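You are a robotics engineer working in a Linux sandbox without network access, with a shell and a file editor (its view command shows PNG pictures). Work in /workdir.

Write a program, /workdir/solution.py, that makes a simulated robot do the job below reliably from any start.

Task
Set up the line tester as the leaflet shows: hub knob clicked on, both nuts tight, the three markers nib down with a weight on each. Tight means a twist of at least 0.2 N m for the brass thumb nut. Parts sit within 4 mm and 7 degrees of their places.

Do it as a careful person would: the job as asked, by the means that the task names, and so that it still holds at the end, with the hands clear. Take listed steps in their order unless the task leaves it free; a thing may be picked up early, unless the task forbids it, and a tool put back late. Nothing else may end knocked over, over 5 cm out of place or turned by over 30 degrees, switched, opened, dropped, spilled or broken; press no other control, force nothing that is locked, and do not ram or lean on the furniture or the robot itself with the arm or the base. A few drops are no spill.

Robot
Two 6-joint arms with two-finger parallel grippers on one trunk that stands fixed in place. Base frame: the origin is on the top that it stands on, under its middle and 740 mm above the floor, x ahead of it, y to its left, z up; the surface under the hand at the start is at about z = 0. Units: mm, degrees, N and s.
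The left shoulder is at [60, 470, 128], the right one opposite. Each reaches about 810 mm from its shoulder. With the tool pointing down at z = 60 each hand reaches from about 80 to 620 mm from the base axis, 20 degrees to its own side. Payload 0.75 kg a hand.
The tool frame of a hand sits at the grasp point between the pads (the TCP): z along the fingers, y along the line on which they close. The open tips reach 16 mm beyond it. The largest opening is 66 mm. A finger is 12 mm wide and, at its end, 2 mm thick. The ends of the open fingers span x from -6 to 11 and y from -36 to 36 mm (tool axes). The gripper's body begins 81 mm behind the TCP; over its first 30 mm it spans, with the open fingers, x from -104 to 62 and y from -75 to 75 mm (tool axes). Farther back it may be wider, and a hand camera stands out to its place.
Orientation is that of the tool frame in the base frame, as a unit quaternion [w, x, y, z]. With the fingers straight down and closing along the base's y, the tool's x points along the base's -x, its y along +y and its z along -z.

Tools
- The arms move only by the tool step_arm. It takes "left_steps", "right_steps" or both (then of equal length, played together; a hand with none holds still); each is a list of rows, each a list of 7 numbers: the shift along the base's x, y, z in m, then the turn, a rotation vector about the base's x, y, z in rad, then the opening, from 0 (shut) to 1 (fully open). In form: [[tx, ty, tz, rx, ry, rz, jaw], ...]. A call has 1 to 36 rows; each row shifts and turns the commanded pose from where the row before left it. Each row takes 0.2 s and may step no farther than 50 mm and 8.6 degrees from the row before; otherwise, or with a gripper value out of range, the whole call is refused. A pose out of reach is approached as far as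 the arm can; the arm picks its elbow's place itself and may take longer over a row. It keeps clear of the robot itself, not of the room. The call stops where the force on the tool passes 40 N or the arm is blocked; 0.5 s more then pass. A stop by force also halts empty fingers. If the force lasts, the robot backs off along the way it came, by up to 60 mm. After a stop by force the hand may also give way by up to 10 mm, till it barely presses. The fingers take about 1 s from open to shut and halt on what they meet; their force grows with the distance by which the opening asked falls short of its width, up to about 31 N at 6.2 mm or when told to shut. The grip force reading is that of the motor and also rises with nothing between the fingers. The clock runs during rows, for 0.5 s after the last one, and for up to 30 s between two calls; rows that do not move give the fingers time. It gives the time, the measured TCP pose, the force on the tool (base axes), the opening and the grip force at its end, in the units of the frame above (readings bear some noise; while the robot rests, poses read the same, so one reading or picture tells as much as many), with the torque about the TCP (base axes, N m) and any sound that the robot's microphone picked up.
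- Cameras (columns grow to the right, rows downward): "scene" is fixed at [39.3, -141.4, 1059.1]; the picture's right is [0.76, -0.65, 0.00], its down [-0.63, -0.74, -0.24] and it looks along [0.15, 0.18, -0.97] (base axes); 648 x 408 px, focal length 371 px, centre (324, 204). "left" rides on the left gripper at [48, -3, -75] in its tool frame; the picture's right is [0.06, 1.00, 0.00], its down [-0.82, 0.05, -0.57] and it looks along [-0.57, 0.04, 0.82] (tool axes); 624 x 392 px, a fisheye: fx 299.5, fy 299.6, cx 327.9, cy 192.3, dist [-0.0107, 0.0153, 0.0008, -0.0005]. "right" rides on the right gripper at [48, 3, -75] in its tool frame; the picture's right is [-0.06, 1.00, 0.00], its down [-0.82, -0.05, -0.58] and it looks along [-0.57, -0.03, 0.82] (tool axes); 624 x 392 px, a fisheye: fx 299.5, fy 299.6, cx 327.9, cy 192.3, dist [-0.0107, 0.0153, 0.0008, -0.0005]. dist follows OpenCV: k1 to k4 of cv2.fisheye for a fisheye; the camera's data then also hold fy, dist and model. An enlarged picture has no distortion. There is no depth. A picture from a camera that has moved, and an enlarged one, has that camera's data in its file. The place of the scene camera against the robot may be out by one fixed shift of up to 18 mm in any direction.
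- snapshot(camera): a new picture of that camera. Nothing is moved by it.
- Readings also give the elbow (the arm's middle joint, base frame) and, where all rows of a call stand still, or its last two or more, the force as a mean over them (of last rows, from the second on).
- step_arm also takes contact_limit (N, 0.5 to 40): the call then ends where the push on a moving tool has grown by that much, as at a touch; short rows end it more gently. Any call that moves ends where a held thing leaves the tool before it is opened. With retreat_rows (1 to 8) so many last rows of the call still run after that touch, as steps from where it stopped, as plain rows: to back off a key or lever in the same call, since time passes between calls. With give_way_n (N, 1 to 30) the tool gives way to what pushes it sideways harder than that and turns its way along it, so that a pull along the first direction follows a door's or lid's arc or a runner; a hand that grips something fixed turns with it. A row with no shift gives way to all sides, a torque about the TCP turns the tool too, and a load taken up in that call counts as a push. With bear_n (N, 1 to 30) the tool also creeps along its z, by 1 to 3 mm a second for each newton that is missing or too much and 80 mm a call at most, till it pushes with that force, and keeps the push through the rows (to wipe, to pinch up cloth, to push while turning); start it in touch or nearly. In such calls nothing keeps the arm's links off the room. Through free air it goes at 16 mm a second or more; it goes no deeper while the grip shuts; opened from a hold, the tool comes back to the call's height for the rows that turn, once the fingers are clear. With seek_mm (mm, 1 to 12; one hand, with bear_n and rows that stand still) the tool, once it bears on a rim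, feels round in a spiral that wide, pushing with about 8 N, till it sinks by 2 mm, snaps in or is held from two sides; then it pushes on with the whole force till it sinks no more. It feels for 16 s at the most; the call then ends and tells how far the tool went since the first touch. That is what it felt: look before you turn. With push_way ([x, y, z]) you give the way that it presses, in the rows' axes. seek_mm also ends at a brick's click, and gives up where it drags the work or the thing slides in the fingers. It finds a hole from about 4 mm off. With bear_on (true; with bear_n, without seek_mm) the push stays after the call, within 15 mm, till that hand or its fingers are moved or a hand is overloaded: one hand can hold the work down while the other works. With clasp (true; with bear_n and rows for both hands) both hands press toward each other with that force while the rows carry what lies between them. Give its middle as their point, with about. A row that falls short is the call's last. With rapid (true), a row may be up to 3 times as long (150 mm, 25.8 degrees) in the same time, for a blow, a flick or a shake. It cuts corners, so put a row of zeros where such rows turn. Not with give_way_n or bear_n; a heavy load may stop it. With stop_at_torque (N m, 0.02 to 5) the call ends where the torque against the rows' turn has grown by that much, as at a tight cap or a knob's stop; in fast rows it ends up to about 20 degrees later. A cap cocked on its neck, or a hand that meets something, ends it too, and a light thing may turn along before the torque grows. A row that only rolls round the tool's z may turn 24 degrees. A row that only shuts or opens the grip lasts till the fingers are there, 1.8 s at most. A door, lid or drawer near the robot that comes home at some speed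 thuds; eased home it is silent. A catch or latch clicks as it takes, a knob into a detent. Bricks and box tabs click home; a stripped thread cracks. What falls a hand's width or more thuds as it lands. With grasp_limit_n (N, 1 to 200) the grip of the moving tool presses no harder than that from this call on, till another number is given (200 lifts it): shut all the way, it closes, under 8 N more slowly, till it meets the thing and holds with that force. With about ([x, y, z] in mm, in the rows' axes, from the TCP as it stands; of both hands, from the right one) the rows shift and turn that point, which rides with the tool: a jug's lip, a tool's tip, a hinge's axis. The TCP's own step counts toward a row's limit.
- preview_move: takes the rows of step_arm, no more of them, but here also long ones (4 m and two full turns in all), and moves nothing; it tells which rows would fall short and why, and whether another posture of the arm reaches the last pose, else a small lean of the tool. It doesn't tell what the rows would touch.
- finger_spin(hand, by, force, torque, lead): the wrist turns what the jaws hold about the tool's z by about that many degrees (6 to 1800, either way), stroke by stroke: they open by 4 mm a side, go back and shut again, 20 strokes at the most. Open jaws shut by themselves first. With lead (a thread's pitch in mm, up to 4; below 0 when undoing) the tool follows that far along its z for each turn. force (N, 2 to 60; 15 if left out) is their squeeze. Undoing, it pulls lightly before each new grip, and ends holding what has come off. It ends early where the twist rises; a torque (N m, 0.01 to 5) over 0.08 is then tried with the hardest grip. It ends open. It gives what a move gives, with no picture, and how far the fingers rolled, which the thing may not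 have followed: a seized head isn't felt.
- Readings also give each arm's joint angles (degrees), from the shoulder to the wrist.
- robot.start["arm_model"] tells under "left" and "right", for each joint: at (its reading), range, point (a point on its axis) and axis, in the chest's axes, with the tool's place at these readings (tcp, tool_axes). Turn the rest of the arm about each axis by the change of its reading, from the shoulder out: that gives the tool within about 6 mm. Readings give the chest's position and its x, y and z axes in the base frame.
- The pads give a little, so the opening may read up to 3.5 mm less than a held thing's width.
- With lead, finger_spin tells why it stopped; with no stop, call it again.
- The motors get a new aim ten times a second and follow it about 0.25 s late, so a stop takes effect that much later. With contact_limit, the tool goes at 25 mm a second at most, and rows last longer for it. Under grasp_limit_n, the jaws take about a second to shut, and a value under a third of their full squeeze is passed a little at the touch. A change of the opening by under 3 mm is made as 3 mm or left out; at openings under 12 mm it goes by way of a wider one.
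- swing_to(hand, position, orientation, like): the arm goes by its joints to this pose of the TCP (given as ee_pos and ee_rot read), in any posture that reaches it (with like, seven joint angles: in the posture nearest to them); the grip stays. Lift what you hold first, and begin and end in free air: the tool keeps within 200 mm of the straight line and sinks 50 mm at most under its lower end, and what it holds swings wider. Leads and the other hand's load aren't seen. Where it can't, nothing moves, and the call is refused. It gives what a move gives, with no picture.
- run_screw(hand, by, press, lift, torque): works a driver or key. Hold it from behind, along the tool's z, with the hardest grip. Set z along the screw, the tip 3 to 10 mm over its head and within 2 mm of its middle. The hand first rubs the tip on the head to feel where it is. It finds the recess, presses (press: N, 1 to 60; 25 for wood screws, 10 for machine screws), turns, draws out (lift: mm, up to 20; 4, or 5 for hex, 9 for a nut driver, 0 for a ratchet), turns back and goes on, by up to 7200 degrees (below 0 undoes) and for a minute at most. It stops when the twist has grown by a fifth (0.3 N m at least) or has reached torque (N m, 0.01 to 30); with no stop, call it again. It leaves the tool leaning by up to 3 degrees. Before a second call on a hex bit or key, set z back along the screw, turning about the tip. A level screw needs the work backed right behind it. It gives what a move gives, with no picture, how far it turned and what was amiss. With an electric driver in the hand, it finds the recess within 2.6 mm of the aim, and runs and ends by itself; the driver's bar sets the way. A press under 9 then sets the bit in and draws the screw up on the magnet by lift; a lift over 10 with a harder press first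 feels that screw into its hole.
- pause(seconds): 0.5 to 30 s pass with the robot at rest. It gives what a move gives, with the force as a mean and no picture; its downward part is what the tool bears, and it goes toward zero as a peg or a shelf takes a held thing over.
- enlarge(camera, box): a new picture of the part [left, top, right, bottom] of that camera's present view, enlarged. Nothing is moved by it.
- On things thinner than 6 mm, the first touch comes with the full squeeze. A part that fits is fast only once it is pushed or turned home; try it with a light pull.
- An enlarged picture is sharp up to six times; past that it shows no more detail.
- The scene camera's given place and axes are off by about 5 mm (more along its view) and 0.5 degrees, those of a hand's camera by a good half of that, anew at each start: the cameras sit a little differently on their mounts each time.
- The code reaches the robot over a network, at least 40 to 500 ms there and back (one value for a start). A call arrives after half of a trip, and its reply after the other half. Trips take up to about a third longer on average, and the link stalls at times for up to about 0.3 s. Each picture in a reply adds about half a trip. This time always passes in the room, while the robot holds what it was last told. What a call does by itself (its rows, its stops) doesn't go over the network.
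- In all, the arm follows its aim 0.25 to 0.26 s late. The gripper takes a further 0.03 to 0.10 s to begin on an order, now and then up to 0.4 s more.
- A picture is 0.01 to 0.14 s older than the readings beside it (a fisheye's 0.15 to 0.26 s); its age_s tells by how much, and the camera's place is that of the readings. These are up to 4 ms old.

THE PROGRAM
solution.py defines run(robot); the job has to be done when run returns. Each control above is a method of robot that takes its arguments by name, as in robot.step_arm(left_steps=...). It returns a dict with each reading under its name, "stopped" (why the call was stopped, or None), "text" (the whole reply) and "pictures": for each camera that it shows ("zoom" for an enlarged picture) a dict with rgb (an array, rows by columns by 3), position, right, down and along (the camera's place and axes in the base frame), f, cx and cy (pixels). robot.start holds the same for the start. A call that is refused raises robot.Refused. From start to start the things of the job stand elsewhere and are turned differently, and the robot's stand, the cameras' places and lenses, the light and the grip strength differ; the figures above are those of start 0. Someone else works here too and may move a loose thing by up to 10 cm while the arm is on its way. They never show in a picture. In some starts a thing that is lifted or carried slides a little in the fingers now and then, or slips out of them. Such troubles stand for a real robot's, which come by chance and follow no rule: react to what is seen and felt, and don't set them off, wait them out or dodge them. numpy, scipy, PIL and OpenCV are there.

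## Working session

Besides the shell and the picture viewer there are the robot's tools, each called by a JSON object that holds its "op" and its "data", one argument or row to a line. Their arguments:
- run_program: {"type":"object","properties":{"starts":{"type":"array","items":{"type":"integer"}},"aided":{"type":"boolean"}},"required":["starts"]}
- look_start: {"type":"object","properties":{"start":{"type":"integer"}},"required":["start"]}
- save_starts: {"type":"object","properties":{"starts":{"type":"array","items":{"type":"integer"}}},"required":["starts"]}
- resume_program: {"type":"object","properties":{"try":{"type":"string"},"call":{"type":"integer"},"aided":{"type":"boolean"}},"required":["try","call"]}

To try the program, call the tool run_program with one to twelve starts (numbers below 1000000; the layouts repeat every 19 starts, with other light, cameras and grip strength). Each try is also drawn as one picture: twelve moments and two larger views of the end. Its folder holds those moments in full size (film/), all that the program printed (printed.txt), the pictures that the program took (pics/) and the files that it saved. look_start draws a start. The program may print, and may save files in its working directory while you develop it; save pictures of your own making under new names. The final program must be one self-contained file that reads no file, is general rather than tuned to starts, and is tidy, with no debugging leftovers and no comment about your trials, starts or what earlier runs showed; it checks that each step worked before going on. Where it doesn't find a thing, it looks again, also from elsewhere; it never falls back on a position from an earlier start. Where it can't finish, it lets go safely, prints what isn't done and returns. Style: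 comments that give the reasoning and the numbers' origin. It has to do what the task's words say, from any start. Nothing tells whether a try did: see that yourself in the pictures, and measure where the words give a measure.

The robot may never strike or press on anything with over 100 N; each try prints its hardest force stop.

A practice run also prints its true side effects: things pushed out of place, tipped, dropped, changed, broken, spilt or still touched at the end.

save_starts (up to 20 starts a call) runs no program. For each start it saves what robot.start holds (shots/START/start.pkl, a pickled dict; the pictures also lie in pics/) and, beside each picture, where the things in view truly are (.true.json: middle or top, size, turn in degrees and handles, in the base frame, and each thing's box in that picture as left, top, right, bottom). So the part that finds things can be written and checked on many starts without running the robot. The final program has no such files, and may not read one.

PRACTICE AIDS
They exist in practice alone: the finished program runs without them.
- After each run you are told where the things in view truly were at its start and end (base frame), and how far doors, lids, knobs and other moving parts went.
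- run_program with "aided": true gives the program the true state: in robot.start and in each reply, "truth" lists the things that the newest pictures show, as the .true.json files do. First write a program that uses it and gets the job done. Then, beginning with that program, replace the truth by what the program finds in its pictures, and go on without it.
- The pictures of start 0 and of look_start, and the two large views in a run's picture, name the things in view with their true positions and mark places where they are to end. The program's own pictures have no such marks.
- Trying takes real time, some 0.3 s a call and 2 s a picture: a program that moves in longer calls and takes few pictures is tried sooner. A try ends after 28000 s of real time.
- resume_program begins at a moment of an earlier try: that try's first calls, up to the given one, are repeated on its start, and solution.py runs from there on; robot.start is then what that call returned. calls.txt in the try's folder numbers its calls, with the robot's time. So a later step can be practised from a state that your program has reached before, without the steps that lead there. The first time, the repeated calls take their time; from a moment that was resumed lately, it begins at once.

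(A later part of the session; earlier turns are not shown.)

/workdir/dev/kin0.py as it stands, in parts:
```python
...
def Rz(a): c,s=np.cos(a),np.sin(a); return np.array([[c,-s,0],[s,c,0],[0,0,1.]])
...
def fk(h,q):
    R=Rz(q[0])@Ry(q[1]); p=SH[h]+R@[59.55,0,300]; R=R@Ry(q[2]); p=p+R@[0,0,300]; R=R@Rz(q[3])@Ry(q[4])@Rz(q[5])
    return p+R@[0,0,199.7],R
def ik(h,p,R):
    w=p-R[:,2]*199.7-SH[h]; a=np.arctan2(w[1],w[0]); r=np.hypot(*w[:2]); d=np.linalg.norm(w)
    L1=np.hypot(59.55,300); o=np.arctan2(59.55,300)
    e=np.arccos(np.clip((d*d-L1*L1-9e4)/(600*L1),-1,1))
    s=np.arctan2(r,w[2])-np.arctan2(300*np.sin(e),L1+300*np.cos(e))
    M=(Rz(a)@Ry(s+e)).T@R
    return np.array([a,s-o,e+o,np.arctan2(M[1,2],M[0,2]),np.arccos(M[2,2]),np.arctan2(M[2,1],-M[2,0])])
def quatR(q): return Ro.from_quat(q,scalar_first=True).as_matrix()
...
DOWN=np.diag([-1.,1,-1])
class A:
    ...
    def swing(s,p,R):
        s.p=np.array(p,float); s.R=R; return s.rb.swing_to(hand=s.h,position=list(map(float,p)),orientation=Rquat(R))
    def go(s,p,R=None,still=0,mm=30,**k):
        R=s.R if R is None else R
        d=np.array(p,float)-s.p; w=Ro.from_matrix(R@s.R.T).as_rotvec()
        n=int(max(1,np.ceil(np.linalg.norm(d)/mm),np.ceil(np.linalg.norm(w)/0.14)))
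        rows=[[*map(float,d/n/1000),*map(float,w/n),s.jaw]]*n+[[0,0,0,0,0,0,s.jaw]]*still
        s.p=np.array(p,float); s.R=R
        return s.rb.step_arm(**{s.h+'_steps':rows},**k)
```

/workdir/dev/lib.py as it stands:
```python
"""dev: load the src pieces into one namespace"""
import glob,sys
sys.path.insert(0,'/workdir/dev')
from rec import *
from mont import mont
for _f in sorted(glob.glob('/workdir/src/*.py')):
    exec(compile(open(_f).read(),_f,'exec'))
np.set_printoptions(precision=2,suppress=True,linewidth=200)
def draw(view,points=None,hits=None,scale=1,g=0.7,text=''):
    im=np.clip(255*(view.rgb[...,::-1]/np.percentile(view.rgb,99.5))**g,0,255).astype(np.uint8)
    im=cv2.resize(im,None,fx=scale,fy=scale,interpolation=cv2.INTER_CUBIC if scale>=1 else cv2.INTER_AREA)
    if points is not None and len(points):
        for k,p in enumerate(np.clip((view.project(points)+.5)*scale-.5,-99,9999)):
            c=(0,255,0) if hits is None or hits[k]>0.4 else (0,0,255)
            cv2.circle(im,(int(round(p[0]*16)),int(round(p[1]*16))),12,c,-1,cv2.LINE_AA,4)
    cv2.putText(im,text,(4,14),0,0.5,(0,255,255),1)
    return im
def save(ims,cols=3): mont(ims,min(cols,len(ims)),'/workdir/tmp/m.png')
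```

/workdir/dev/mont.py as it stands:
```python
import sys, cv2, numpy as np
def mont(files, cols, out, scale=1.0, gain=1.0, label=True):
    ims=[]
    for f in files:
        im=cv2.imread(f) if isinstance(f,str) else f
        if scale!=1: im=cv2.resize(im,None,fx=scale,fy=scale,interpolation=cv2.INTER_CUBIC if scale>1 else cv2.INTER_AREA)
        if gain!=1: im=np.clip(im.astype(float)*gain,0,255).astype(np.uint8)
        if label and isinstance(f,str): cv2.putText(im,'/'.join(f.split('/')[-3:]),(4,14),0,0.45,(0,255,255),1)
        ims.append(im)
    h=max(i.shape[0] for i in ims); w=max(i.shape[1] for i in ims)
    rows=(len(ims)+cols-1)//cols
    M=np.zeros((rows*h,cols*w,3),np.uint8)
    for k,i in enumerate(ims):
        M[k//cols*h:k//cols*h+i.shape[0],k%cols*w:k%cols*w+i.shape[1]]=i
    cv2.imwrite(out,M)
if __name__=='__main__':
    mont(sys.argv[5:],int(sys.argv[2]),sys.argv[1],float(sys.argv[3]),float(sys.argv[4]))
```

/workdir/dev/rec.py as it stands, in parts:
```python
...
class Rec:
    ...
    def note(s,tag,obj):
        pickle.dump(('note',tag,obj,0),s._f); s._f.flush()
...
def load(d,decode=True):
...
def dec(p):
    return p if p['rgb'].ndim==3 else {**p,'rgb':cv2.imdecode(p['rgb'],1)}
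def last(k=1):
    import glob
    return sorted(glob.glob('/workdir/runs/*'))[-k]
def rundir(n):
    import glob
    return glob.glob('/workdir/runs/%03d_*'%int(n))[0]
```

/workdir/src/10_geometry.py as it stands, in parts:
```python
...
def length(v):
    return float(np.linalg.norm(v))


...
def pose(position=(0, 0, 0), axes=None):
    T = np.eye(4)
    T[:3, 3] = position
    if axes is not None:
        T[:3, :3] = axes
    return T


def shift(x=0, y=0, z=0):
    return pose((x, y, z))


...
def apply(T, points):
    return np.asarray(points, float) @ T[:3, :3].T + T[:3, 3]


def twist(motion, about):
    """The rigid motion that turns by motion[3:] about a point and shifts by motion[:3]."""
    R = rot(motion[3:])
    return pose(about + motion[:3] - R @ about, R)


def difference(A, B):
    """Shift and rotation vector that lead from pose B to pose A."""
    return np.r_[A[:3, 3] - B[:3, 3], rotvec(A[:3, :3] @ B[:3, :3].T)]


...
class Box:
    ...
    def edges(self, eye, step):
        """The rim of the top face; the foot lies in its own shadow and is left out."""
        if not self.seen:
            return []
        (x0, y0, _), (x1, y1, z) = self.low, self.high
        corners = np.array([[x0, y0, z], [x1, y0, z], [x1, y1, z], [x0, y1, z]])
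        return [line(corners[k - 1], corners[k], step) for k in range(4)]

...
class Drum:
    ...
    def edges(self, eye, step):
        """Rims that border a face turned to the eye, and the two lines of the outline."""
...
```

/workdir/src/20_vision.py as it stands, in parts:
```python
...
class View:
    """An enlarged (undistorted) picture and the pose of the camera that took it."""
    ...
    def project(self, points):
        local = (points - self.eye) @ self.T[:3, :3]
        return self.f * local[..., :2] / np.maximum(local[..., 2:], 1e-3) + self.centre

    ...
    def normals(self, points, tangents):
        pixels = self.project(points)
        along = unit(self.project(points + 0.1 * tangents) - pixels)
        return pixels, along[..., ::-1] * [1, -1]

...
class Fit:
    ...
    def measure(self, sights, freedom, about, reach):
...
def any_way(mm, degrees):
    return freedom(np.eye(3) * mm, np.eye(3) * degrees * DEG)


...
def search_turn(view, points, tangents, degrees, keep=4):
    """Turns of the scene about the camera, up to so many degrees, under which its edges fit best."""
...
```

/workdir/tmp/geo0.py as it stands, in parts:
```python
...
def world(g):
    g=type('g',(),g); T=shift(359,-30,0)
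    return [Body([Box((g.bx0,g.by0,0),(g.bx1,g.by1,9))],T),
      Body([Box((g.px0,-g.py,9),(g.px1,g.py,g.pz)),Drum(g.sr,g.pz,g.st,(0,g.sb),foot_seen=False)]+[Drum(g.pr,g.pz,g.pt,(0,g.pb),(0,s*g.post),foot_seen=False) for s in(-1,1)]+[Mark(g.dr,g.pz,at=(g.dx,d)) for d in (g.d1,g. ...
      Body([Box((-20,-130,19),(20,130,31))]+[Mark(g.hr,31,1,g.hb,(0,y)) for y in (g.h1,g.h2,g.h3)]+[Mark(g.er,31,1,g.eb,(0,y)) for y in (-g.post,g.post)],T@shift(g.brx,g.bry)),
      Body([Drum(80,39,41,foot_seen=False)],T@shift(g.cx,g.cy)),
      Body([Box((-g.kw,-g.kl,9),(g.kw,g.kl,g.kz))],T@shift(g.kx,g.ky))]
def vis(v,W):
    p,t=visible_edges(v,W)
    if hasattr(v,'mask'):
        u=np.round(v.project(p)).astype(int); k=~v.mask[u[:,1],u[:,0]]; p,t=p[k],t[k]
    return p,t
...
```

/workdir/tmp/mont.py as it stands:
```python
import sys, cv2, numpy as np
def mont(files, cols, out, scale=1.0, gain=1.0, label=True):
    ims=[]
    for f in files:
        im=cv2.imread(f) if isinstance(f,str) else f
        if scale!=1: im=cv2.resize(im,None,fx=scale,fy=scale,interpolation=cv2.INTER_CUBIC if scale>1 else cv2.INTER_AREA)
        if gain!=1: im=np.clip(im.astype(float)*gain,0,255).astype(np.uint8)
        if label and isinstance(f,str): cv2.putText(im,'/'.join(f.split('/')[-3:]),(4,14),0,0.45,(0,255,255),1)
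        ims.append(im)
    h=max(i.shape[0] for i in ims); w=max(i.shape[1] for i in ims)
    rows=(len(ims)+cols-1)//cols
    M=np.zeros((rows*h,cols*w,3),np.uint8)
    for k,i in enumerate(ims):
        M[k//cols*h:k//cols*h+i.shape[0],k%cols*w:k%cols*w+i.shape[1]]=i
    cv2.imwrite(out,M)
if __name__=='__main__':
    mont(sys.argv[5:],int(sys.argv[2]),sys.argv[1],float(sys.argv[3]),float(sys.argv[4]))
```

View /workdir/tmp/m.png

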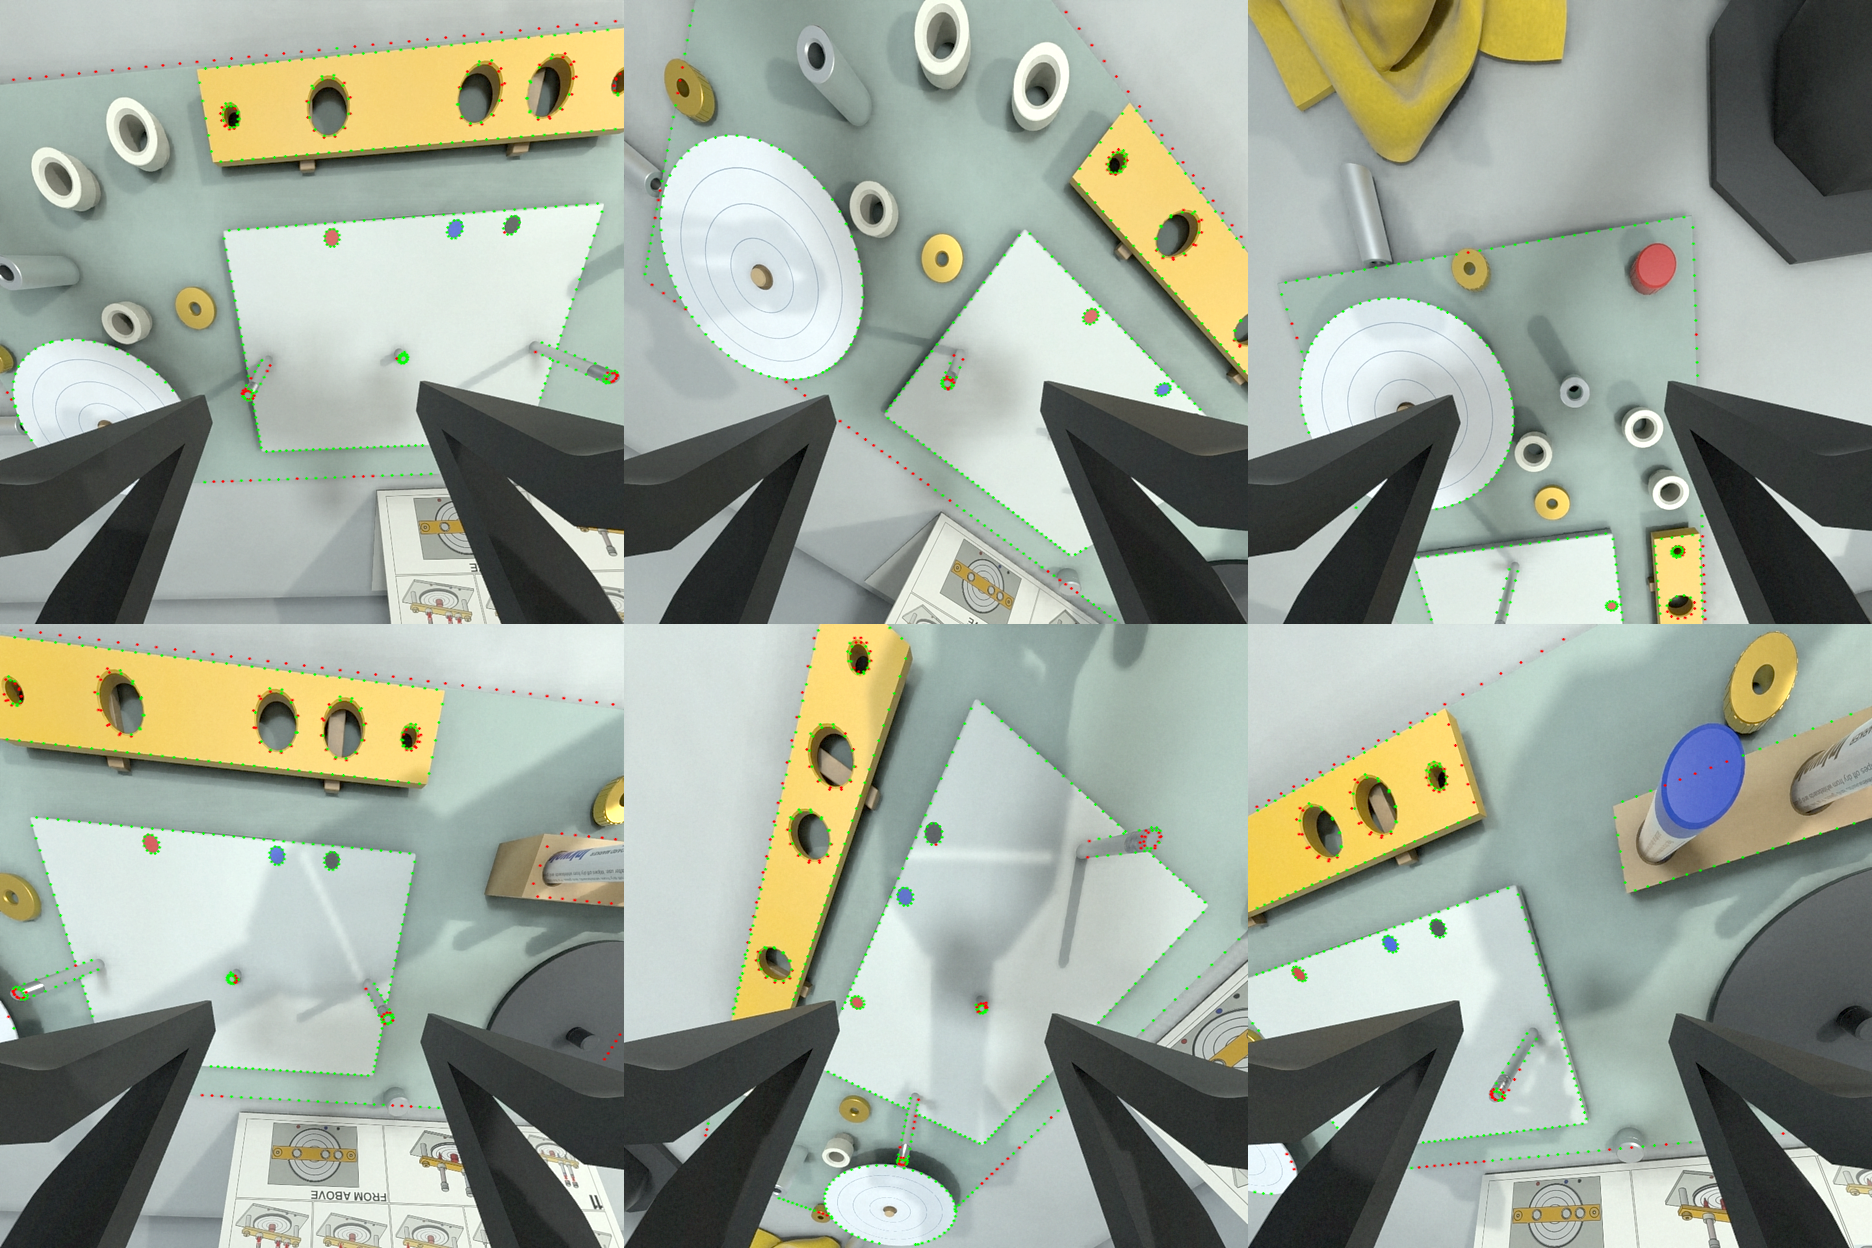

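```bash
cd /workdir; cat > dev/ba.py <<'E'
"""dev: bundle adjustment of model dimensions"""
from lib import *
from scipy.spatial import cKDTree
def ba(views,world,G,free,vis,blurs=(4,3,2,1.5,1,0.8,0.7,0.7),prior=5,camprior=(10,2),quiet=False):
    G=dict(G); n=len(free)
    for blur in blurs:
        W=world(G); Ws=[world({**G,k:G[k]+0.002}) for k in free]
        H=np.eye(n)/prior**2; b=np.zeros(n); keep=[]
        for v in views:
            p,t=vis(v,W)
            if len(p)<5: continue
            u,nr=v.normals(p,t); J=np.zeros((len(p),n))
            for k,W2 in enumerate(Ws):
                ch=[B2 for B,B2 in zip(W,W2) if sig(B)!=sig(B2)]
                if not ch: continue
                p2=np.vstack([raw(B,v) for B in ch])
                if not len(p2): continue
                d,i=cKDTree(p2).query(p); J[:,k]=((v.project(p2[i])-u)*nr).sum(1)/0.002*(d<0.01)
            fr=any_way(*camprior); F=Fit([],fr,v.eye); A,off,sure=F.measure([(v,p,t)],fr,v.eye,int(2.5*blur)+2)
            pull=sure*np.exp(-.5*(off/blur)**2); pull/=pull.sum(1,keepdims=True)+.15; w=pull.sum(1)/blur**2; r=(pull*off).sum(1)/blur**2
            Hc=np.linalg.inv((A.T*w)@A+np.eye(6)); C=(J.T*w)@A
            H+=(J.T*w)@J-C@Hc@C.T; b+=J.T@r-C@Hc@(A.T@r); keep.append((v,Hc,C,A.T@r,fr))
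        x=np.linalg.solve(H,b)
        for k,d in zip(free,x): G[k]+=d
        for v,Hc,C,ar,fr in keep: v.T=inv(twist((Hc@(ar-C.T@x))@fr,v.eye.copy()))@v.T
    sd=np.sqrt(np.diag(np.linalg.inv(H)))
    if not quiet: print(' '.join('%s=%.2f%s'%(k,G[k],'(%.1f)'%s if s>0.15 else '') for k,s in zip(free,sd)))
    return G
def sig(B):
    if not hasattr(B,'_s'): B._s=B.T.tobytes()+repr([[(k,np.asarray(v).tolist()) for k,v in s.__dict__.items() if k!='hulls'] for s in B.shapes]).encode()
    return B._s
def raw(B,v,spacing=7):
    eye=apply(inv(B.T),v.eye); step=max(length(eye),60)*spacing/v.f
    return apply(B.T,np.vstack([np.zeros((0,3))]+[p for s in B.shapes for p,t in s.edges(eye,step)]))
E
cat > tmp/geo1.py <<'E'
from geo0 import *
from ba import ba
L=load(rundir(4),False); O=pickle.load(open('tmp/loc4.pkl','rb')); V=[]
for i in O:
    if isinstance(i,int) and (i<72 or i>217):
        v=View(dec(L[i][2]['pictures']['zoom'])); v.mask=O[O[i][0]]; v.T=O[i][2]; V.append(v)
G.update(kz=73,bx0=-180,bx1=140,kl=75,pt=107)
for i in range(1,9):
    v=View(dec(L[i][2]['pictures']['zoom'])); W=world(G)
    if i==1: T=inv(search_turn(v,*vis(v,W),0.8,1)[0])@v.T
    v.T=T
    for bl in (6,2):
        F=Fit([(v,*vis(v,W))],any_way(8,.5),v.eye.copy(),bl); v.T=inv(F.motion)@v.T
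    V.append(v); print(i,round(F.share,2),end=' ')
free=[k for k in G if k not in ('px0',)]
G=ba(V,world,G,free,vis); G=ba(V,world,G,free,vis,blurs=(1.5,1,.8,.7,.6,.6))
pickle.dump(G,open('tmp/G.pkl','wb'))
ims=[]
for v in V[-8:-2]:
    p,t=vis(v,world(G)); F=Fit([(v,p,t)],any_way(.01,.001),v.eye.copy(),0.8); ims.append(draw(v,p,F.hits)); print(v.eye)
save(ims)
E
time python3 tmp/geo1.py
```

```text
1 0.44 2 0.38 3 0.15 4 0.55 5 0.44 6 0.35 7 0.36 8 0.45 pz=21.01 px1=94.09 py=134.73 bx0=-179.92 bx1=139.26 by0=-379.56 by1=380.61 post=114.03 pr=3.88 pt=108.68 pb=0.58 sr=3.94 st=40.20 sb=1.23 dx=-86.34 d1=73.92 d2=33.89 d3=-55.12 dr=5.26 brx=-150.36 bry=-0.05 h1=74.05 h2=33.99 h3=-55.01 hr=11.86 hb=0.07 er=4.57 eb=0.04 cx=49.76 cy=-269.94 kx=-90.01 ky=275.45 kl=77.17 kw=16.70 kz=63.71
pz=20.98 px1=94.12 py=134.75 bx0=-179.92 bx1=139.21 by0=-379.65 by1=380.30 post=114.04 pr=3.92 pt=108.93 pb=0.81 sr=3.96 st=40.44 sb=1.51 dx=-86.34 d1=73.93 d2=33.90 d3=-55.12 dr=5.26 brx=-150.36 bry=-0.07 h1=74.08 h2=34.00 h3=-55.02 hr=11.86 hb=0.07 er=4.57 eb=0.04 cx=49.81 cy=-270.00 kx=-90.03 ky=275.18 kl=76.88 kw=16.70 kz=63.59
[-272.28    1.63 1383.4 ]
[-251.63   13.57 1421.09]
[-270.31   27.52 1414.17]
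[-300.78  -13.86 1343.56]
[-301.75    7.15 1346.85]
[-295.29    1.76 1351.36]
real	0m24.331s
user	0m23.975s
sys	0m0.548s
```

```bash
cd /workdir; cat > tmp/arm1.py <<'E'
from geo0 import *
import kin0
from scipy.optimize import least_squares
L=load(rundir(4),False); O=pickle.load(open('tmp/loc4.pkl','rb')); G=pickle.load(open('tmp/G.pkl','rb')); W=world(G)
D={'left':[],'right':[]}
for i in O:
    if isinstance(i,int):
        h=O[i][0]; v=View(dec(L[i][2]['pictures']['zoom'])); T0=v.T.copy(); v.mask=O[h]; v.T=O[i][2]
        for bl in (3,1.2):
            F=Fit([(v,*vis(v,W))],any_way(15,3),v.eye.copy(),bl); v.T=inv(F.motion)@v.T
        r=L[i-1][2]; Tt=pose(r[h+'_ee_pos'],kin0.quatR(r[h+'_ee_rot']))
        D[h].append((i,T0,v.T,Tt,F.spread))
pickle.dump(D,open('tmp/D4.pkl','wb'))
for h in D:
    Cs=[inv(d[3])@d[1] for d in D[h]]; C=pose(np.mean([c[:3,3] for c in Cs],0),Rotation.from_matrix([c[:3,:3] for c in Cs]).mean().as_matrix()); print(h,C[:3].round(4).tolist(),np.std([c[:3,3] for c in Cs],0))
    for n,d in enumerate(D[h]):
        A=d[1]@inv(C); B=d[2]@inv(C); q=kin0.ik(h,A[:3,3],A[:3,:3]); q2=kin0.ik(h,B[:3,3],B[:3,:3])
        if h=='right' and n>=24:
            j=(n-24)//12; print('%.2f/%.2f'%(q[j]/DEG,(q2-q)[j]/DEG),end=' ' if (n-24)%12<11 else '\n')
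        elif h=='right': print(q/DEG,(q2-q)/DEG)
E
python3 tmp/arm1.py
```

```text
left [[0.0599, -0.8163, -0.5745, 48.0503], [0.9982, 0.049, 0.0345, -3.2006], [-0.0, -0.5756, 0.8178, -74.8129]] [0.17 0.12 0.17]
right [[-0.06, -0.8162, -0.5746, 47.6378], [0.9982, -0.0489, -0.0348, 2.9968], [0.0003, -0.5757, 0.8177, -76.2357]] [0.16 0.16 0.16]
[54.65 23.03 58.93  0.08 99.39 54.38] [-1.35  0.3  -0.34  2.34  1.3  -0.77]
[ 56.6   31.65  53.33  -2.62  93.6  -55.22] [-1.23  0.08 -0.04  2.36  1.39 -0.67]
[ 50.94  15.46  76.18 -10.26  95.51  84.17] [-1.63  0.5  -0.55  2.31  1.26 -1.1 ]
[ 57.45  50.28  13.76  -9.15 120.43  29.25] [-1.33  1.4  -2.53  2.33  2.5  -0.87]
[51.67  1.89 98.97  1.92 68.89 10.71] [-1.29  0.4  -0.37  2.41  1.36 -0.86]
[53.89 17.38 68.78 -8.94 99.32 11.26] [-1.3   0.32 -0.34  2.3   1.32 -0.75]
[47.56 15.31 79.72  3.   85.58 60.08] [-1.34  0.7  -0.83  2.3   1.61 -0.82]
[ 32.38 -14.88 108.77   4.82  74.01  42.88] [-1.56  0.87 -0.64  2.58  1.31 -1.11]
[ 49.24  22.4   66.13   4.31 101.16  12.69] [-1.11  0.31 -0.36  2.24  1.43 -0.61]
[ 47.57  -4.5   99.33  -6.83  95.52 100.89] [-1.96 -0.14  0.02  2.38  0.81 -1.19]
[ 59.54  15.79  75.51  -3.69  82.49 114.19] [-1.64  0.24 -0.28  2.46  1.28 -1.11]
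[57.14 23.96 65.91 -2.   96.06 12.26] [-1.28  0.38 -0.49  2.36  1.52 -0.76]
[ 46.4   -4.14 103.78 -13.73  94.49 -39.1 ] [-1.46  0.12  0.03  2.2   1.08 -0.89]
[ 27.06  -5.   101.94   9.61  91.06 -69.92] [-1.24  0.27 -0.17  2.27  1.41 -0.75]
[ 38.45   8.14  84.77  13.22  77.81 -26.17] [-1.05  0.47 -0.61  2.31  1.64 -0.51]
[ 39.12  -2.59  97.21   5.21  85.51 -15.37] [-1.31  0.43 -0.31  2.42  1.35 -0.83]
[ 21.64  -5.94 107.59  11.55  70.35 -72.08] [-1.15  0.37 -0.12  2.44  1.18 -0.76]
[ 43.94 -16.37 110.09 -11.1   85.68  70.12] [-4.07 -0.61  0.11  3.92  0.44 -3.84]
[ 33.84   3.76  93.72  -4.88  92.05 -52.73] [-1.21  0.19 -0.06  2.22  1.21 -0.7 ]
[ 47.59  -9.53 105.54  -0.74  81.55 107.83] [-1.99  0.64 -0.49  2.45  1.35 -1.51]
[ 44.33  20.77  64.6    1.51 108.48  96.67] [-1.55  0.73 -0.86  2.25  1.63 -1.03]
[49.74  6.72 84.46  3.95 86.46 73.87] [-1.47  0.59 -0.59  2.33  1.48 -0.95]
[50.3  26.67 61.54  0.64 93.58 24.35] [-1.17  0.56 -0.82  2.27  1.66 -0.65]
[52.14 21.48 74.95 -0.66 86.66 80.58] [-1.47  0.56 -0.7   2.35  1.51 -0.98]
52.41/-1.46 52.69/-1.43 52.87/-1.45 52.87/-1.45 52.56/-1.44 52.31/-1.45 52.04/-1.48 51.72/-1.45 51.40/-1.48 51.64/-1.48 51.79/-1.45 52.17/-1.45
21.50/0.54 21.49/0.53 21.50/0.54 21.49/0.54 21.47/0.57 21.47/0.57 21.19/0.48 21.18/0.56 20.71/0.58 20.72/0.53 20.70/0.57 20.70/0.56
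75.25/-0.68 75.25/-0.76 75.62/-0.75 75.62/-0.71 75.66/-0.78 75.66/-0.79 75.08/-0.64 75.03/-0.66 74.87/-0.69 74.85/-0.69 74.84/-0.68 74.86/-0.69
-0.24/2.32 0.56/2.30 1.23/2.28 0.81/2.30 0.01/2.34 -0.76/2.31 -1.13/2.33 -1.93/2.36 -2.78/2.36 -2.31/2.34 -1.55/2.36 -0.79/2.32
87.05/1.55 88.14/1.44 88.44/1.47 88.43/1.52 87.68/1.53 87.19/1.55 86.41/1.56 85.25/1.59 84.93/1.57 85.43/1.53 85.75/1.53 86.89/1.46
81.14/-0.95 81.86/-0.94 82.37/-1.00 82.37/-0.99 81.51/-0.95 80.60/-0.93 80.16/-0.94 79.34/-0.92 79.02/-0.93 79.02/-0.93 79.96/-0.89 80.56/-0.93
```

View /workdir/tmp/m.png

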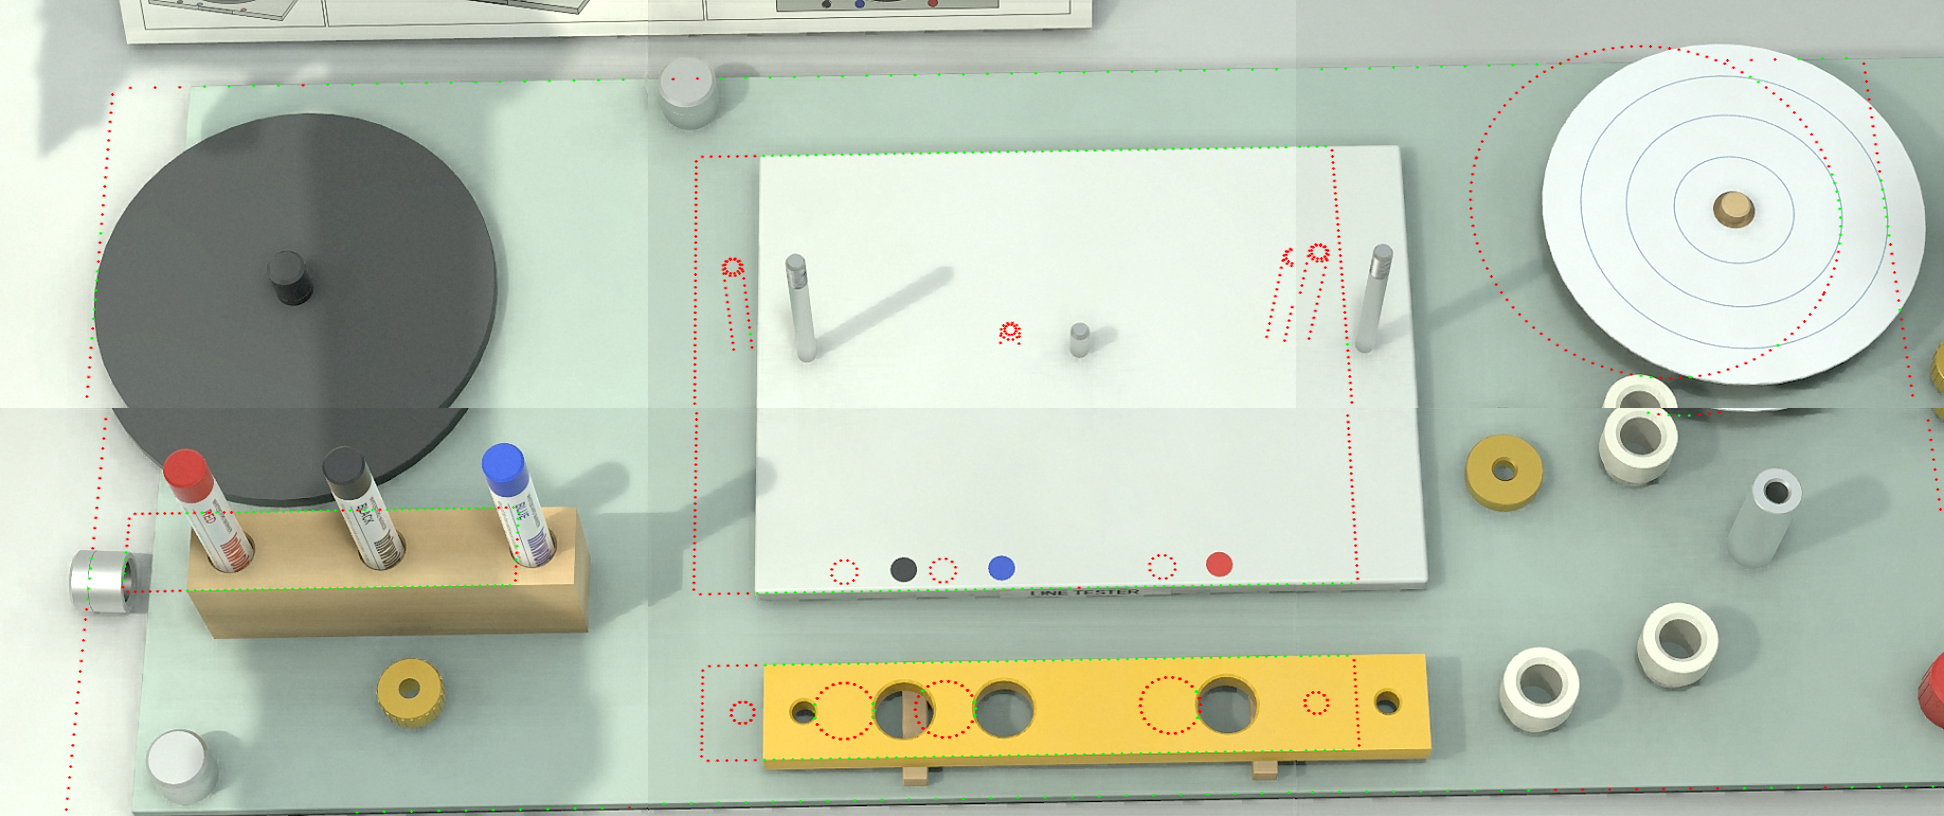

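```bash
cd /workdir; cat > tmp/arm2.py <<'E'
from geo0 import *
import kin0
from scipy.optimize import least_squares
D=pickle.load(open('tmp/D4.pkl','rb'))
for h in D:
    Cs=[inv(d[3])@d[1] for d in D[h]]; C=pose(np.mean([c[:3,3] for c in Cs],0),Rotation.from_matrix([c[:3,:3] for c in Cs]).mean().as_matrix())
    S=D[h][:24]
    def res(x,mask,rawr=False):
        x=x*mask; out=[]
        for d in S:
            A=d[1]@inv(C); q=kin0.ik(h,A[:3,3],A[:3,:3])
            g3=np.sin(q[1]+q[2]); g2=np.sin(q[1]+.196)
            q=q+x[:6]*DEG+np.array([0,x[12]*(g2+.6*g3),x[13]*g3,0,0,0])*DEG+x[17:23]*(q-[0,0,1.3,0,1.6,0])*.01
            T=shift(*x[14:17])@pose(*kin0.fk(h,q))@C@pose(x[6:9],rot(x[9:12]*DEG))
            e=difference(d[2],T)
            out.append(e if rawr else np.linalg.cholesky(np.linalg.inv(d[4]+np.diag([.1]*3+[.0003]*3)**2)).T@e)
        return np.array(out) if rawr else np.r_[np.ravel(out),x/np.r_[[2]*6,[3]*3,[.4]*3,.5,.5,1,1,.5,[1]*6]]
    for m in ([1]*12+[0]*11,[1]*14+[0]*9,[1]*17+[0]*6,[1]*23):
        m=np.array(m); r=least_squares(res,np.zeros(23),args=(m,),loss='soft_l1'); e=res(r.x,m,True)
        print(h,round(r.cost),(r.x*m)[:m.sum()],'\n    ',np.median(abs(e),0)*1.48*[1,1,1,57.3,57.3,57.3])
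E
python3 tmp/arm2.py
cat > solution.py <<'E'
import sys; sys.path.insert(0,'/workdir/dev')
from rec import Rec
from kin0 import *
def run(robot):
    rb=Rec(robot); rng=np.random.default_rng(0); h='right'
    a=A(rb,h); P=np.array([359,-30,120.]); R0=Rz(0.9)@DOWN
    a.swing([359,-30,200],R0); a.go(P,still=3)
    def rec(tag,r): rb.note(tag,(a.p.copy(),a.R.copy(),np.array(r[h+'_ee_pos']),quatR(r[h+'_ee_rot']),r[h+'_joint angles'],r[h+'_wrist_force'],r['time'],r['stopped']))
    q=ik(h,a.p,a.R)
    for j in (0,1,2,4):
        for d in [1]*10+[-1]*20+[1]*10:
            q[j]+=d*np.radians(0.2 if j in(1,2,4) else .08); rec('j%d'%j,a.go(*fk(h,q)))
    for i in range(8):
        a.go(P+[0,0,30]); rec('rep',a.go(P,mm=10)); rec('rep2',rb.pause(seconds=0.5))
    for i in range(8):
        a.go(P+[0,0,30]); rec('slow',a.go(P,mm=2))
    a.go(P+[0,0,30])
    for i in range(30): rec('down',a.go(P+[0,0,29-i]))
E
```

```text
left 220 [ 1.53  0.26 -0.24 -2.72  1.58 -0.67 -0.02  2.58 -0.04  0.18 -0.05 -0.06] 
     [1.3  0.45 0.42 0.1  0.18 0.05]
left 206 [ 1.54  0.58 -0.43 -2.73  1.68 -0.67 -0.08  2.45 -0.34  0.11 -0.04 -0.06 -0.17  0.05] 
     [0.87 1.   0.31 0.13 0.15 0.03]
left 61 [ 0.83  0.07  0.26 -2.86  1.55 -1.34 -0.24  1.9   1.44  0.07  0.01 -0.04 -0.01 -0.19  5.94  2.58  1.46] 
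     [0.29 0.2  0.16 0.07 0.07 0.03]
left 56 [ 0.73  0.23  0.19 -2.86  1.51 -1.34 -0.29  2.36  0.83  0.07  0.02 -0.04 -0.01 -0.25  5.5   3.2   1.25 -0.19 -0.02  0.1   0.28  0.08  0.03] 
     [0.27 0.2  0.24 0.08 0.07 0.03]
right 207 [-1.3   0.14 -0.41  2.21  1.58 -0.72  1.08 -0.17  1.98  0.1   0.09  0.01] 
     [0.95 0.6  0.48 0.11 0.17 0.04]
right 199 [-1.31  0.36 -0.19  2.22  1.62 -0.73  1.08 -0.25  1.91  0.08  0.09  0.01 -0.16 -0.28] 
     [0.87 0.62 0.29 0.12 0.16 0.04]
right 93 [-0.8  -0.13  0.98  2.3   1.52 -0.24  1.47 -0.43  1.73  0.04  0.05 -0.   -0.01 -1.01  4.57 -1.76 -0.22] 
     [0.39 0.35 0.24 0.08 0.08 0.03]
right 92 [-0.78 -0.02  0.97  2.31  1.49 -0.25  1.49 -0.3   1.59  0.05  0.05 -0.   -0.05 -1.05  4.25 -1.96 -0.19 -0.06 -0.03 -0.01  0.15 -0.01 -0.  ] 
     [0.42 0.37 0.25 0.07 0.09 0.03]
```

{"op": "run_program", "data": {
  "starts": [5]
}}

```text
start 5: the program ran to its end; ended at 295 s after 233 calls; force stops 0; side effects: none; picture: runs/005_start5/film.png
truly, at the start (base frame, mm): bearing ring middle [315.0, -200.0, 13.0], turned 172.0 degrees; black turntable middle [395.0, 296.0, 24.0], turned 90.0 degrees; round test card middle [409.0, -300.0, 40.0], turned -90.0 degrees; spacer sleeve middle [282.0, -300.0, 38.0], turned 73.0 degrees; spacer sleeve middle [416.0, -440.0, 10.0], turned -1.0 degrees; yellow bridge middle [209.0, -30.0, 25.0], turned -90.0 degrees; guide bush middle [214.0, -205.0, 23.0], turned -90.0 degrees; black sample marker middle [268.0, 245.0, 82.0], turned -90.0 degrees; steel weight middle [485.0, 136.0, 20.0], turned -100.0 degrees; guide bush middle [321.0, -254.0, 23.0], turned -161.0 degrees; blue sample marker middle [268.0, 186.0, 82.0], turned -90.0 degrees; steel weight middle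 [277.0, 369.0, 12.0], turned -3.0 degrees; guide bush middle [232.0, -262.0, 23.0], turned 26.0 degrees; red sample marker middle [268.0, 305.0, 82.0], turned -90.0 degrees; steel weight middle [194.0, 328.0, 20.0], turned 135.0 degrees; red hub knob middle [214.0, -375.0, 21.0], turned -90.0 degrees
truly, at the end (base frame, mm): bearing ring middle [315.0, -200.0, 13.0], turned 172.0 degrees; black turntable middle [395.0, 296.0, 24.0], turned 90.0 degrees; round test card middle [409.0, -300.0, 40.0], turned -90.0 degrees; spacer sleeve middle [282.0, -300.0, 38.0], turned 73.0 degrees; spacer sleeve middle [416.0, -440.0, 10.0], turned -1.0 degrees; yellow bridge middle [209.0, -30.0, 25.0], turned -90.0 degrees; guide bush middle [214.0, -205.0, 23.0], turned -90.0 degrees; black sample marker middle [268.0, 245.0, 82.0], turned -90.0 degrees; steel weight middle [485.0, 136.0, 20.0], turned -100.0 degrees; guide bush middle [321.0, -254.0, 23.0], turned -161.0 degrees; blue sample marker middle [268.0, 186.0, 82.0], turned -90.0 degrees; steel weight middle [277.0, 369.0, 12.0], turned -3.0 degrees; guide bush middle [232.0, -262.0, 23.0], turned 26.0 degrees; red sample marker middle [268.0, 305.0, 82.0], turned -90.0 degrees; steel weight middle [194.0, 328.0, 20.0], turned 135.0 degrees; red hub knob middle [214.0, -375.0, 21.0], turned -90.0 degrees
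```

```bash
cd /workdir; cat > tmp/a.py <<'E'
import sys; sys.path.insert(0,'/workdir/dev')
from rec import *; from kin0 import *
np.set_printoptions(precision=2,suppress=True,linewidth=260)
L=load(last(),False); N={}
for e in L:
    if e[0]=='note': N.setdefault(e[1],[]).append(e[2])
h='right'
for j in (0,1,2,4):
    qc=np.degrees([ik(h,n[0],n[1])[j] for n in N['j%d'%j]]); qm=np.degrees([ik(h,n[2],n[3])[j] for n in N['j%d'%j]])
    print(j,'m',qm-qc[-1]); print('  e',qm-qc)
for t in ('rep','rep2','slow'):
    print(t,' '.join(str(n[2]-n[0]) for n in N[t]))
print(np.array([n[2]-[359,-30,120] for n in N['down']]).T)
print(np.array([n[5] for n in N['down']]).T)
E
python3 tmp/a.py
```

```text
0 m [ 0.16  0.16  0.14  0.17  0.3   0.29  0.31  0.44  0.44  0.56  0.56  0.56  0.56  0.56  0.46  0.39  0.34  0.34  0.34  0.2   0.2  -0.09 -0.09 -0.16 -0.19 -0.26 -0.35 -0.35 -0.47 -0.47 -0.47 -0.52 -0.53 -0.53 -0.51 -0.47 -0.4  -0.39 -0.29 -0.22]
  e [ 0.08  0.   -0.1  -0.15 -0.1  -0.19 -0.25 -0.2  -0.28 -0.24 -0.16 -0.08  0.    0.08  0.06  0.07  0.1   0.18  0.26  0.2   0.28  0.07  0.15  0.16  0.21  0.22  0.21  0.29  0.25  0.33  0.25  0.12  0.03 -0.05 -0.11 -0.15 -0.16 -0.23 -0.21 -0.22]
1 m [1.79 1.77 1.85 1.81 1.85 1.87 1.88 1.8  1.9  2.51 2.54 2.46 2.47 2.48 2.49 2.36 2.43 2.35 2.4  2.29 2.02 1.88 1.88 1.28 1.24 1.19 0.75 0.34 0.27 0.12 0.22 0.04 0.06 0.11 0.15 0.08 0.17 0.16 0.15 0.4 ]
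  e [1.59 1.37 1.25 1.01 0.85 0.67 0.48 0.2  0.1  0.51 0.74 0.86 1.07 1.28 1.49 1.56 1.83 1.95 2.2  2.29 2.22 2.28 2.48 2.08 2.24 2.39 2.15 1.94 2.07 2.12 2.02 1.64 1.46 1.31 1.15 0.88 0.77 0.56 0.35 0.4 ]
2 m [ 0.73  0.71  0.85  1.3   1.29  1.21  1.37  1.95  1.72  1.71  1.71  1.88  1.88  1.03  1.16  1.09  1.09  1.29  0.85  0.65  0.81  0.46 -0.09 -0.56 -0.65 -0.66 -0.6  -1.06 -1.29 -1.28 -1.51 -1.3  -1.29 -1.29 -0.55 -0.55 -0.14 -0.06 -0.06  0.1 ]
  e [ 0.53  0.31  0.25  0.5   0.29  0.01 -0.03  0.35 -0.08 -0.29 -0.09  0.28  0.48 -0.17  0.16  0.29  0.49  0.89  0.65  0.65  1.01  0.86  0.51  0.24  0.35  0.54  0.8   0.54  0.51  0.72  0.29  0.3   0.11 -0.09  0.45  0.25  0.46  0.34  0.14  0.1 ]
4 m [-0.07  0.4   0.4   0.55  0.76  0.84  0.83  0.83  1.59  1.58  1.72  1.93  1.73  1.44  1.18  0.91  0.65  0.2   0.01  0.01 -0.2  -0.2  -0.63 -0.71 -0.72 -1.42 -1.43 -1.43 -1.88 -1.88 -1.88 -1.72 -1.67 -1.52 -1.58 -1.59 -1.59 -0.79 -0.79 -0.17]
  e [-0.27 -0.   -0.2  -0.25 -0.24 -0.36 -0.57 -0.77 -0.21 -0.42 -0.08  0.33  0.33  0.24  0.18  0.11  0.05 -0.2  -0.19  0.01 -0.    0.2  -0.03  0.09  0.28 -0.22 -0.03  0.17 -0.08  0.12 -0.08 -0.12 -0.27 -0.32 -0.58 -0.79 -0.99 -0.39 -0.59 -0.17]
rep [-0.2 -1.4 -9.3] [ 0.  -1.3 -8.5] [-0.1 -1.6 -9.4] [-0.2 -1.7 -9.2] [-0.1 -1.3 -8.2] [ 0.  -1.4 -9.4] [ 0.2 -1.3 -8.5] [-0.4 -1.6 -9.4]
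rep2 [-0.2 -1.4 -9.4] [ 0.  -1.3 -8.7] [ -0.3  -2.  -10.3] [-0.2 -1.7 -9.4] [-0.2 -1.3 -8.5] [ 0.  -1.5 -9.7] [ 0.2 -1.3 -8.8] [ -0.6  -1.8 -10.9]
slow [ 0.1 -1.1 -8.3] [ 0.2 -0.9 -7.6] [ 0.1 -1.  -8.2] [ 0.  -1.  -7.5] [ 0.2 -0.9 -7.9] [ 0.2 -1.2 -9. ] [ 0.3 -1.1 -7.6] [ 0.  -1.4 -8.7]
[[-0.5 -0.5 -0.5  0.2  0.1  0.2  0.2  0.2  0.5  0.3  0.   0.1 -0.1 -0.2  0.4 -0.1 -0.1 -0.1 -0.2 -0.1 -0.4 -0.1 -0.3 -0.2  0.3 -0.1 -0.1  0.2 -0.1 -0.1]
 [-2.  -2.  -1.9 -1.1 -1.1 -0.6 -0.6 -0.6 -0.5 -1.1 -1.2 -1.2 -1.4 -1.4 -0.8 -1.1 -1.3 -1.3 -1.5 -1.4 -1.5 -1.1 -1.4 -1.3 -0.7 -1.3 -1.3 -1.1 -1.6 -1.6]
 [19.7 19.7 19.7 18.5 17.3 16.4 16.3 15.1 14.3 11.9 11.   8.9  7.4  6.6  6.4  4.7  3.7  2.1  1.3  1.2 -1.1 -1.2 -3.  -3.  -2.8 -5.4 -5.4 -6.8 -8.6 -8.6]]
[[ -8.1  -8.1  -3.5   3.4   4.2   3.2   3.5   2.2   3.5   4.9   3.9   4.1   5.1   3.9   3.4   4.1   3.9   4.9   4.9   2.    4.7   3.7   4.4   2.3   3.1   4.7   1.1   4.7   3.5   3.5]
 [-12.1 -12.6  -4.    4.9   5.    3.4   4.5   4.7   5.1   5.4   5.1   6.3   6.5   7.7   5.4   6.7   6.8   7.2   5.5   3.9   7.6   6.    6.8   3.2   5.4   6.1   2.1   5.8   7.3   4.8]
 [ -3.8  -4.4  -1.    3.7   3.5   3.    3.9   2.6   3.1   3.6   2.7   3.2   3.1   3.2   2.3   2.8   3.3   3.    2.9   2.7   2.8   3.6   2.8   2.    3.6   2.9   2.1   3.4   3.2   1.8]]
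```

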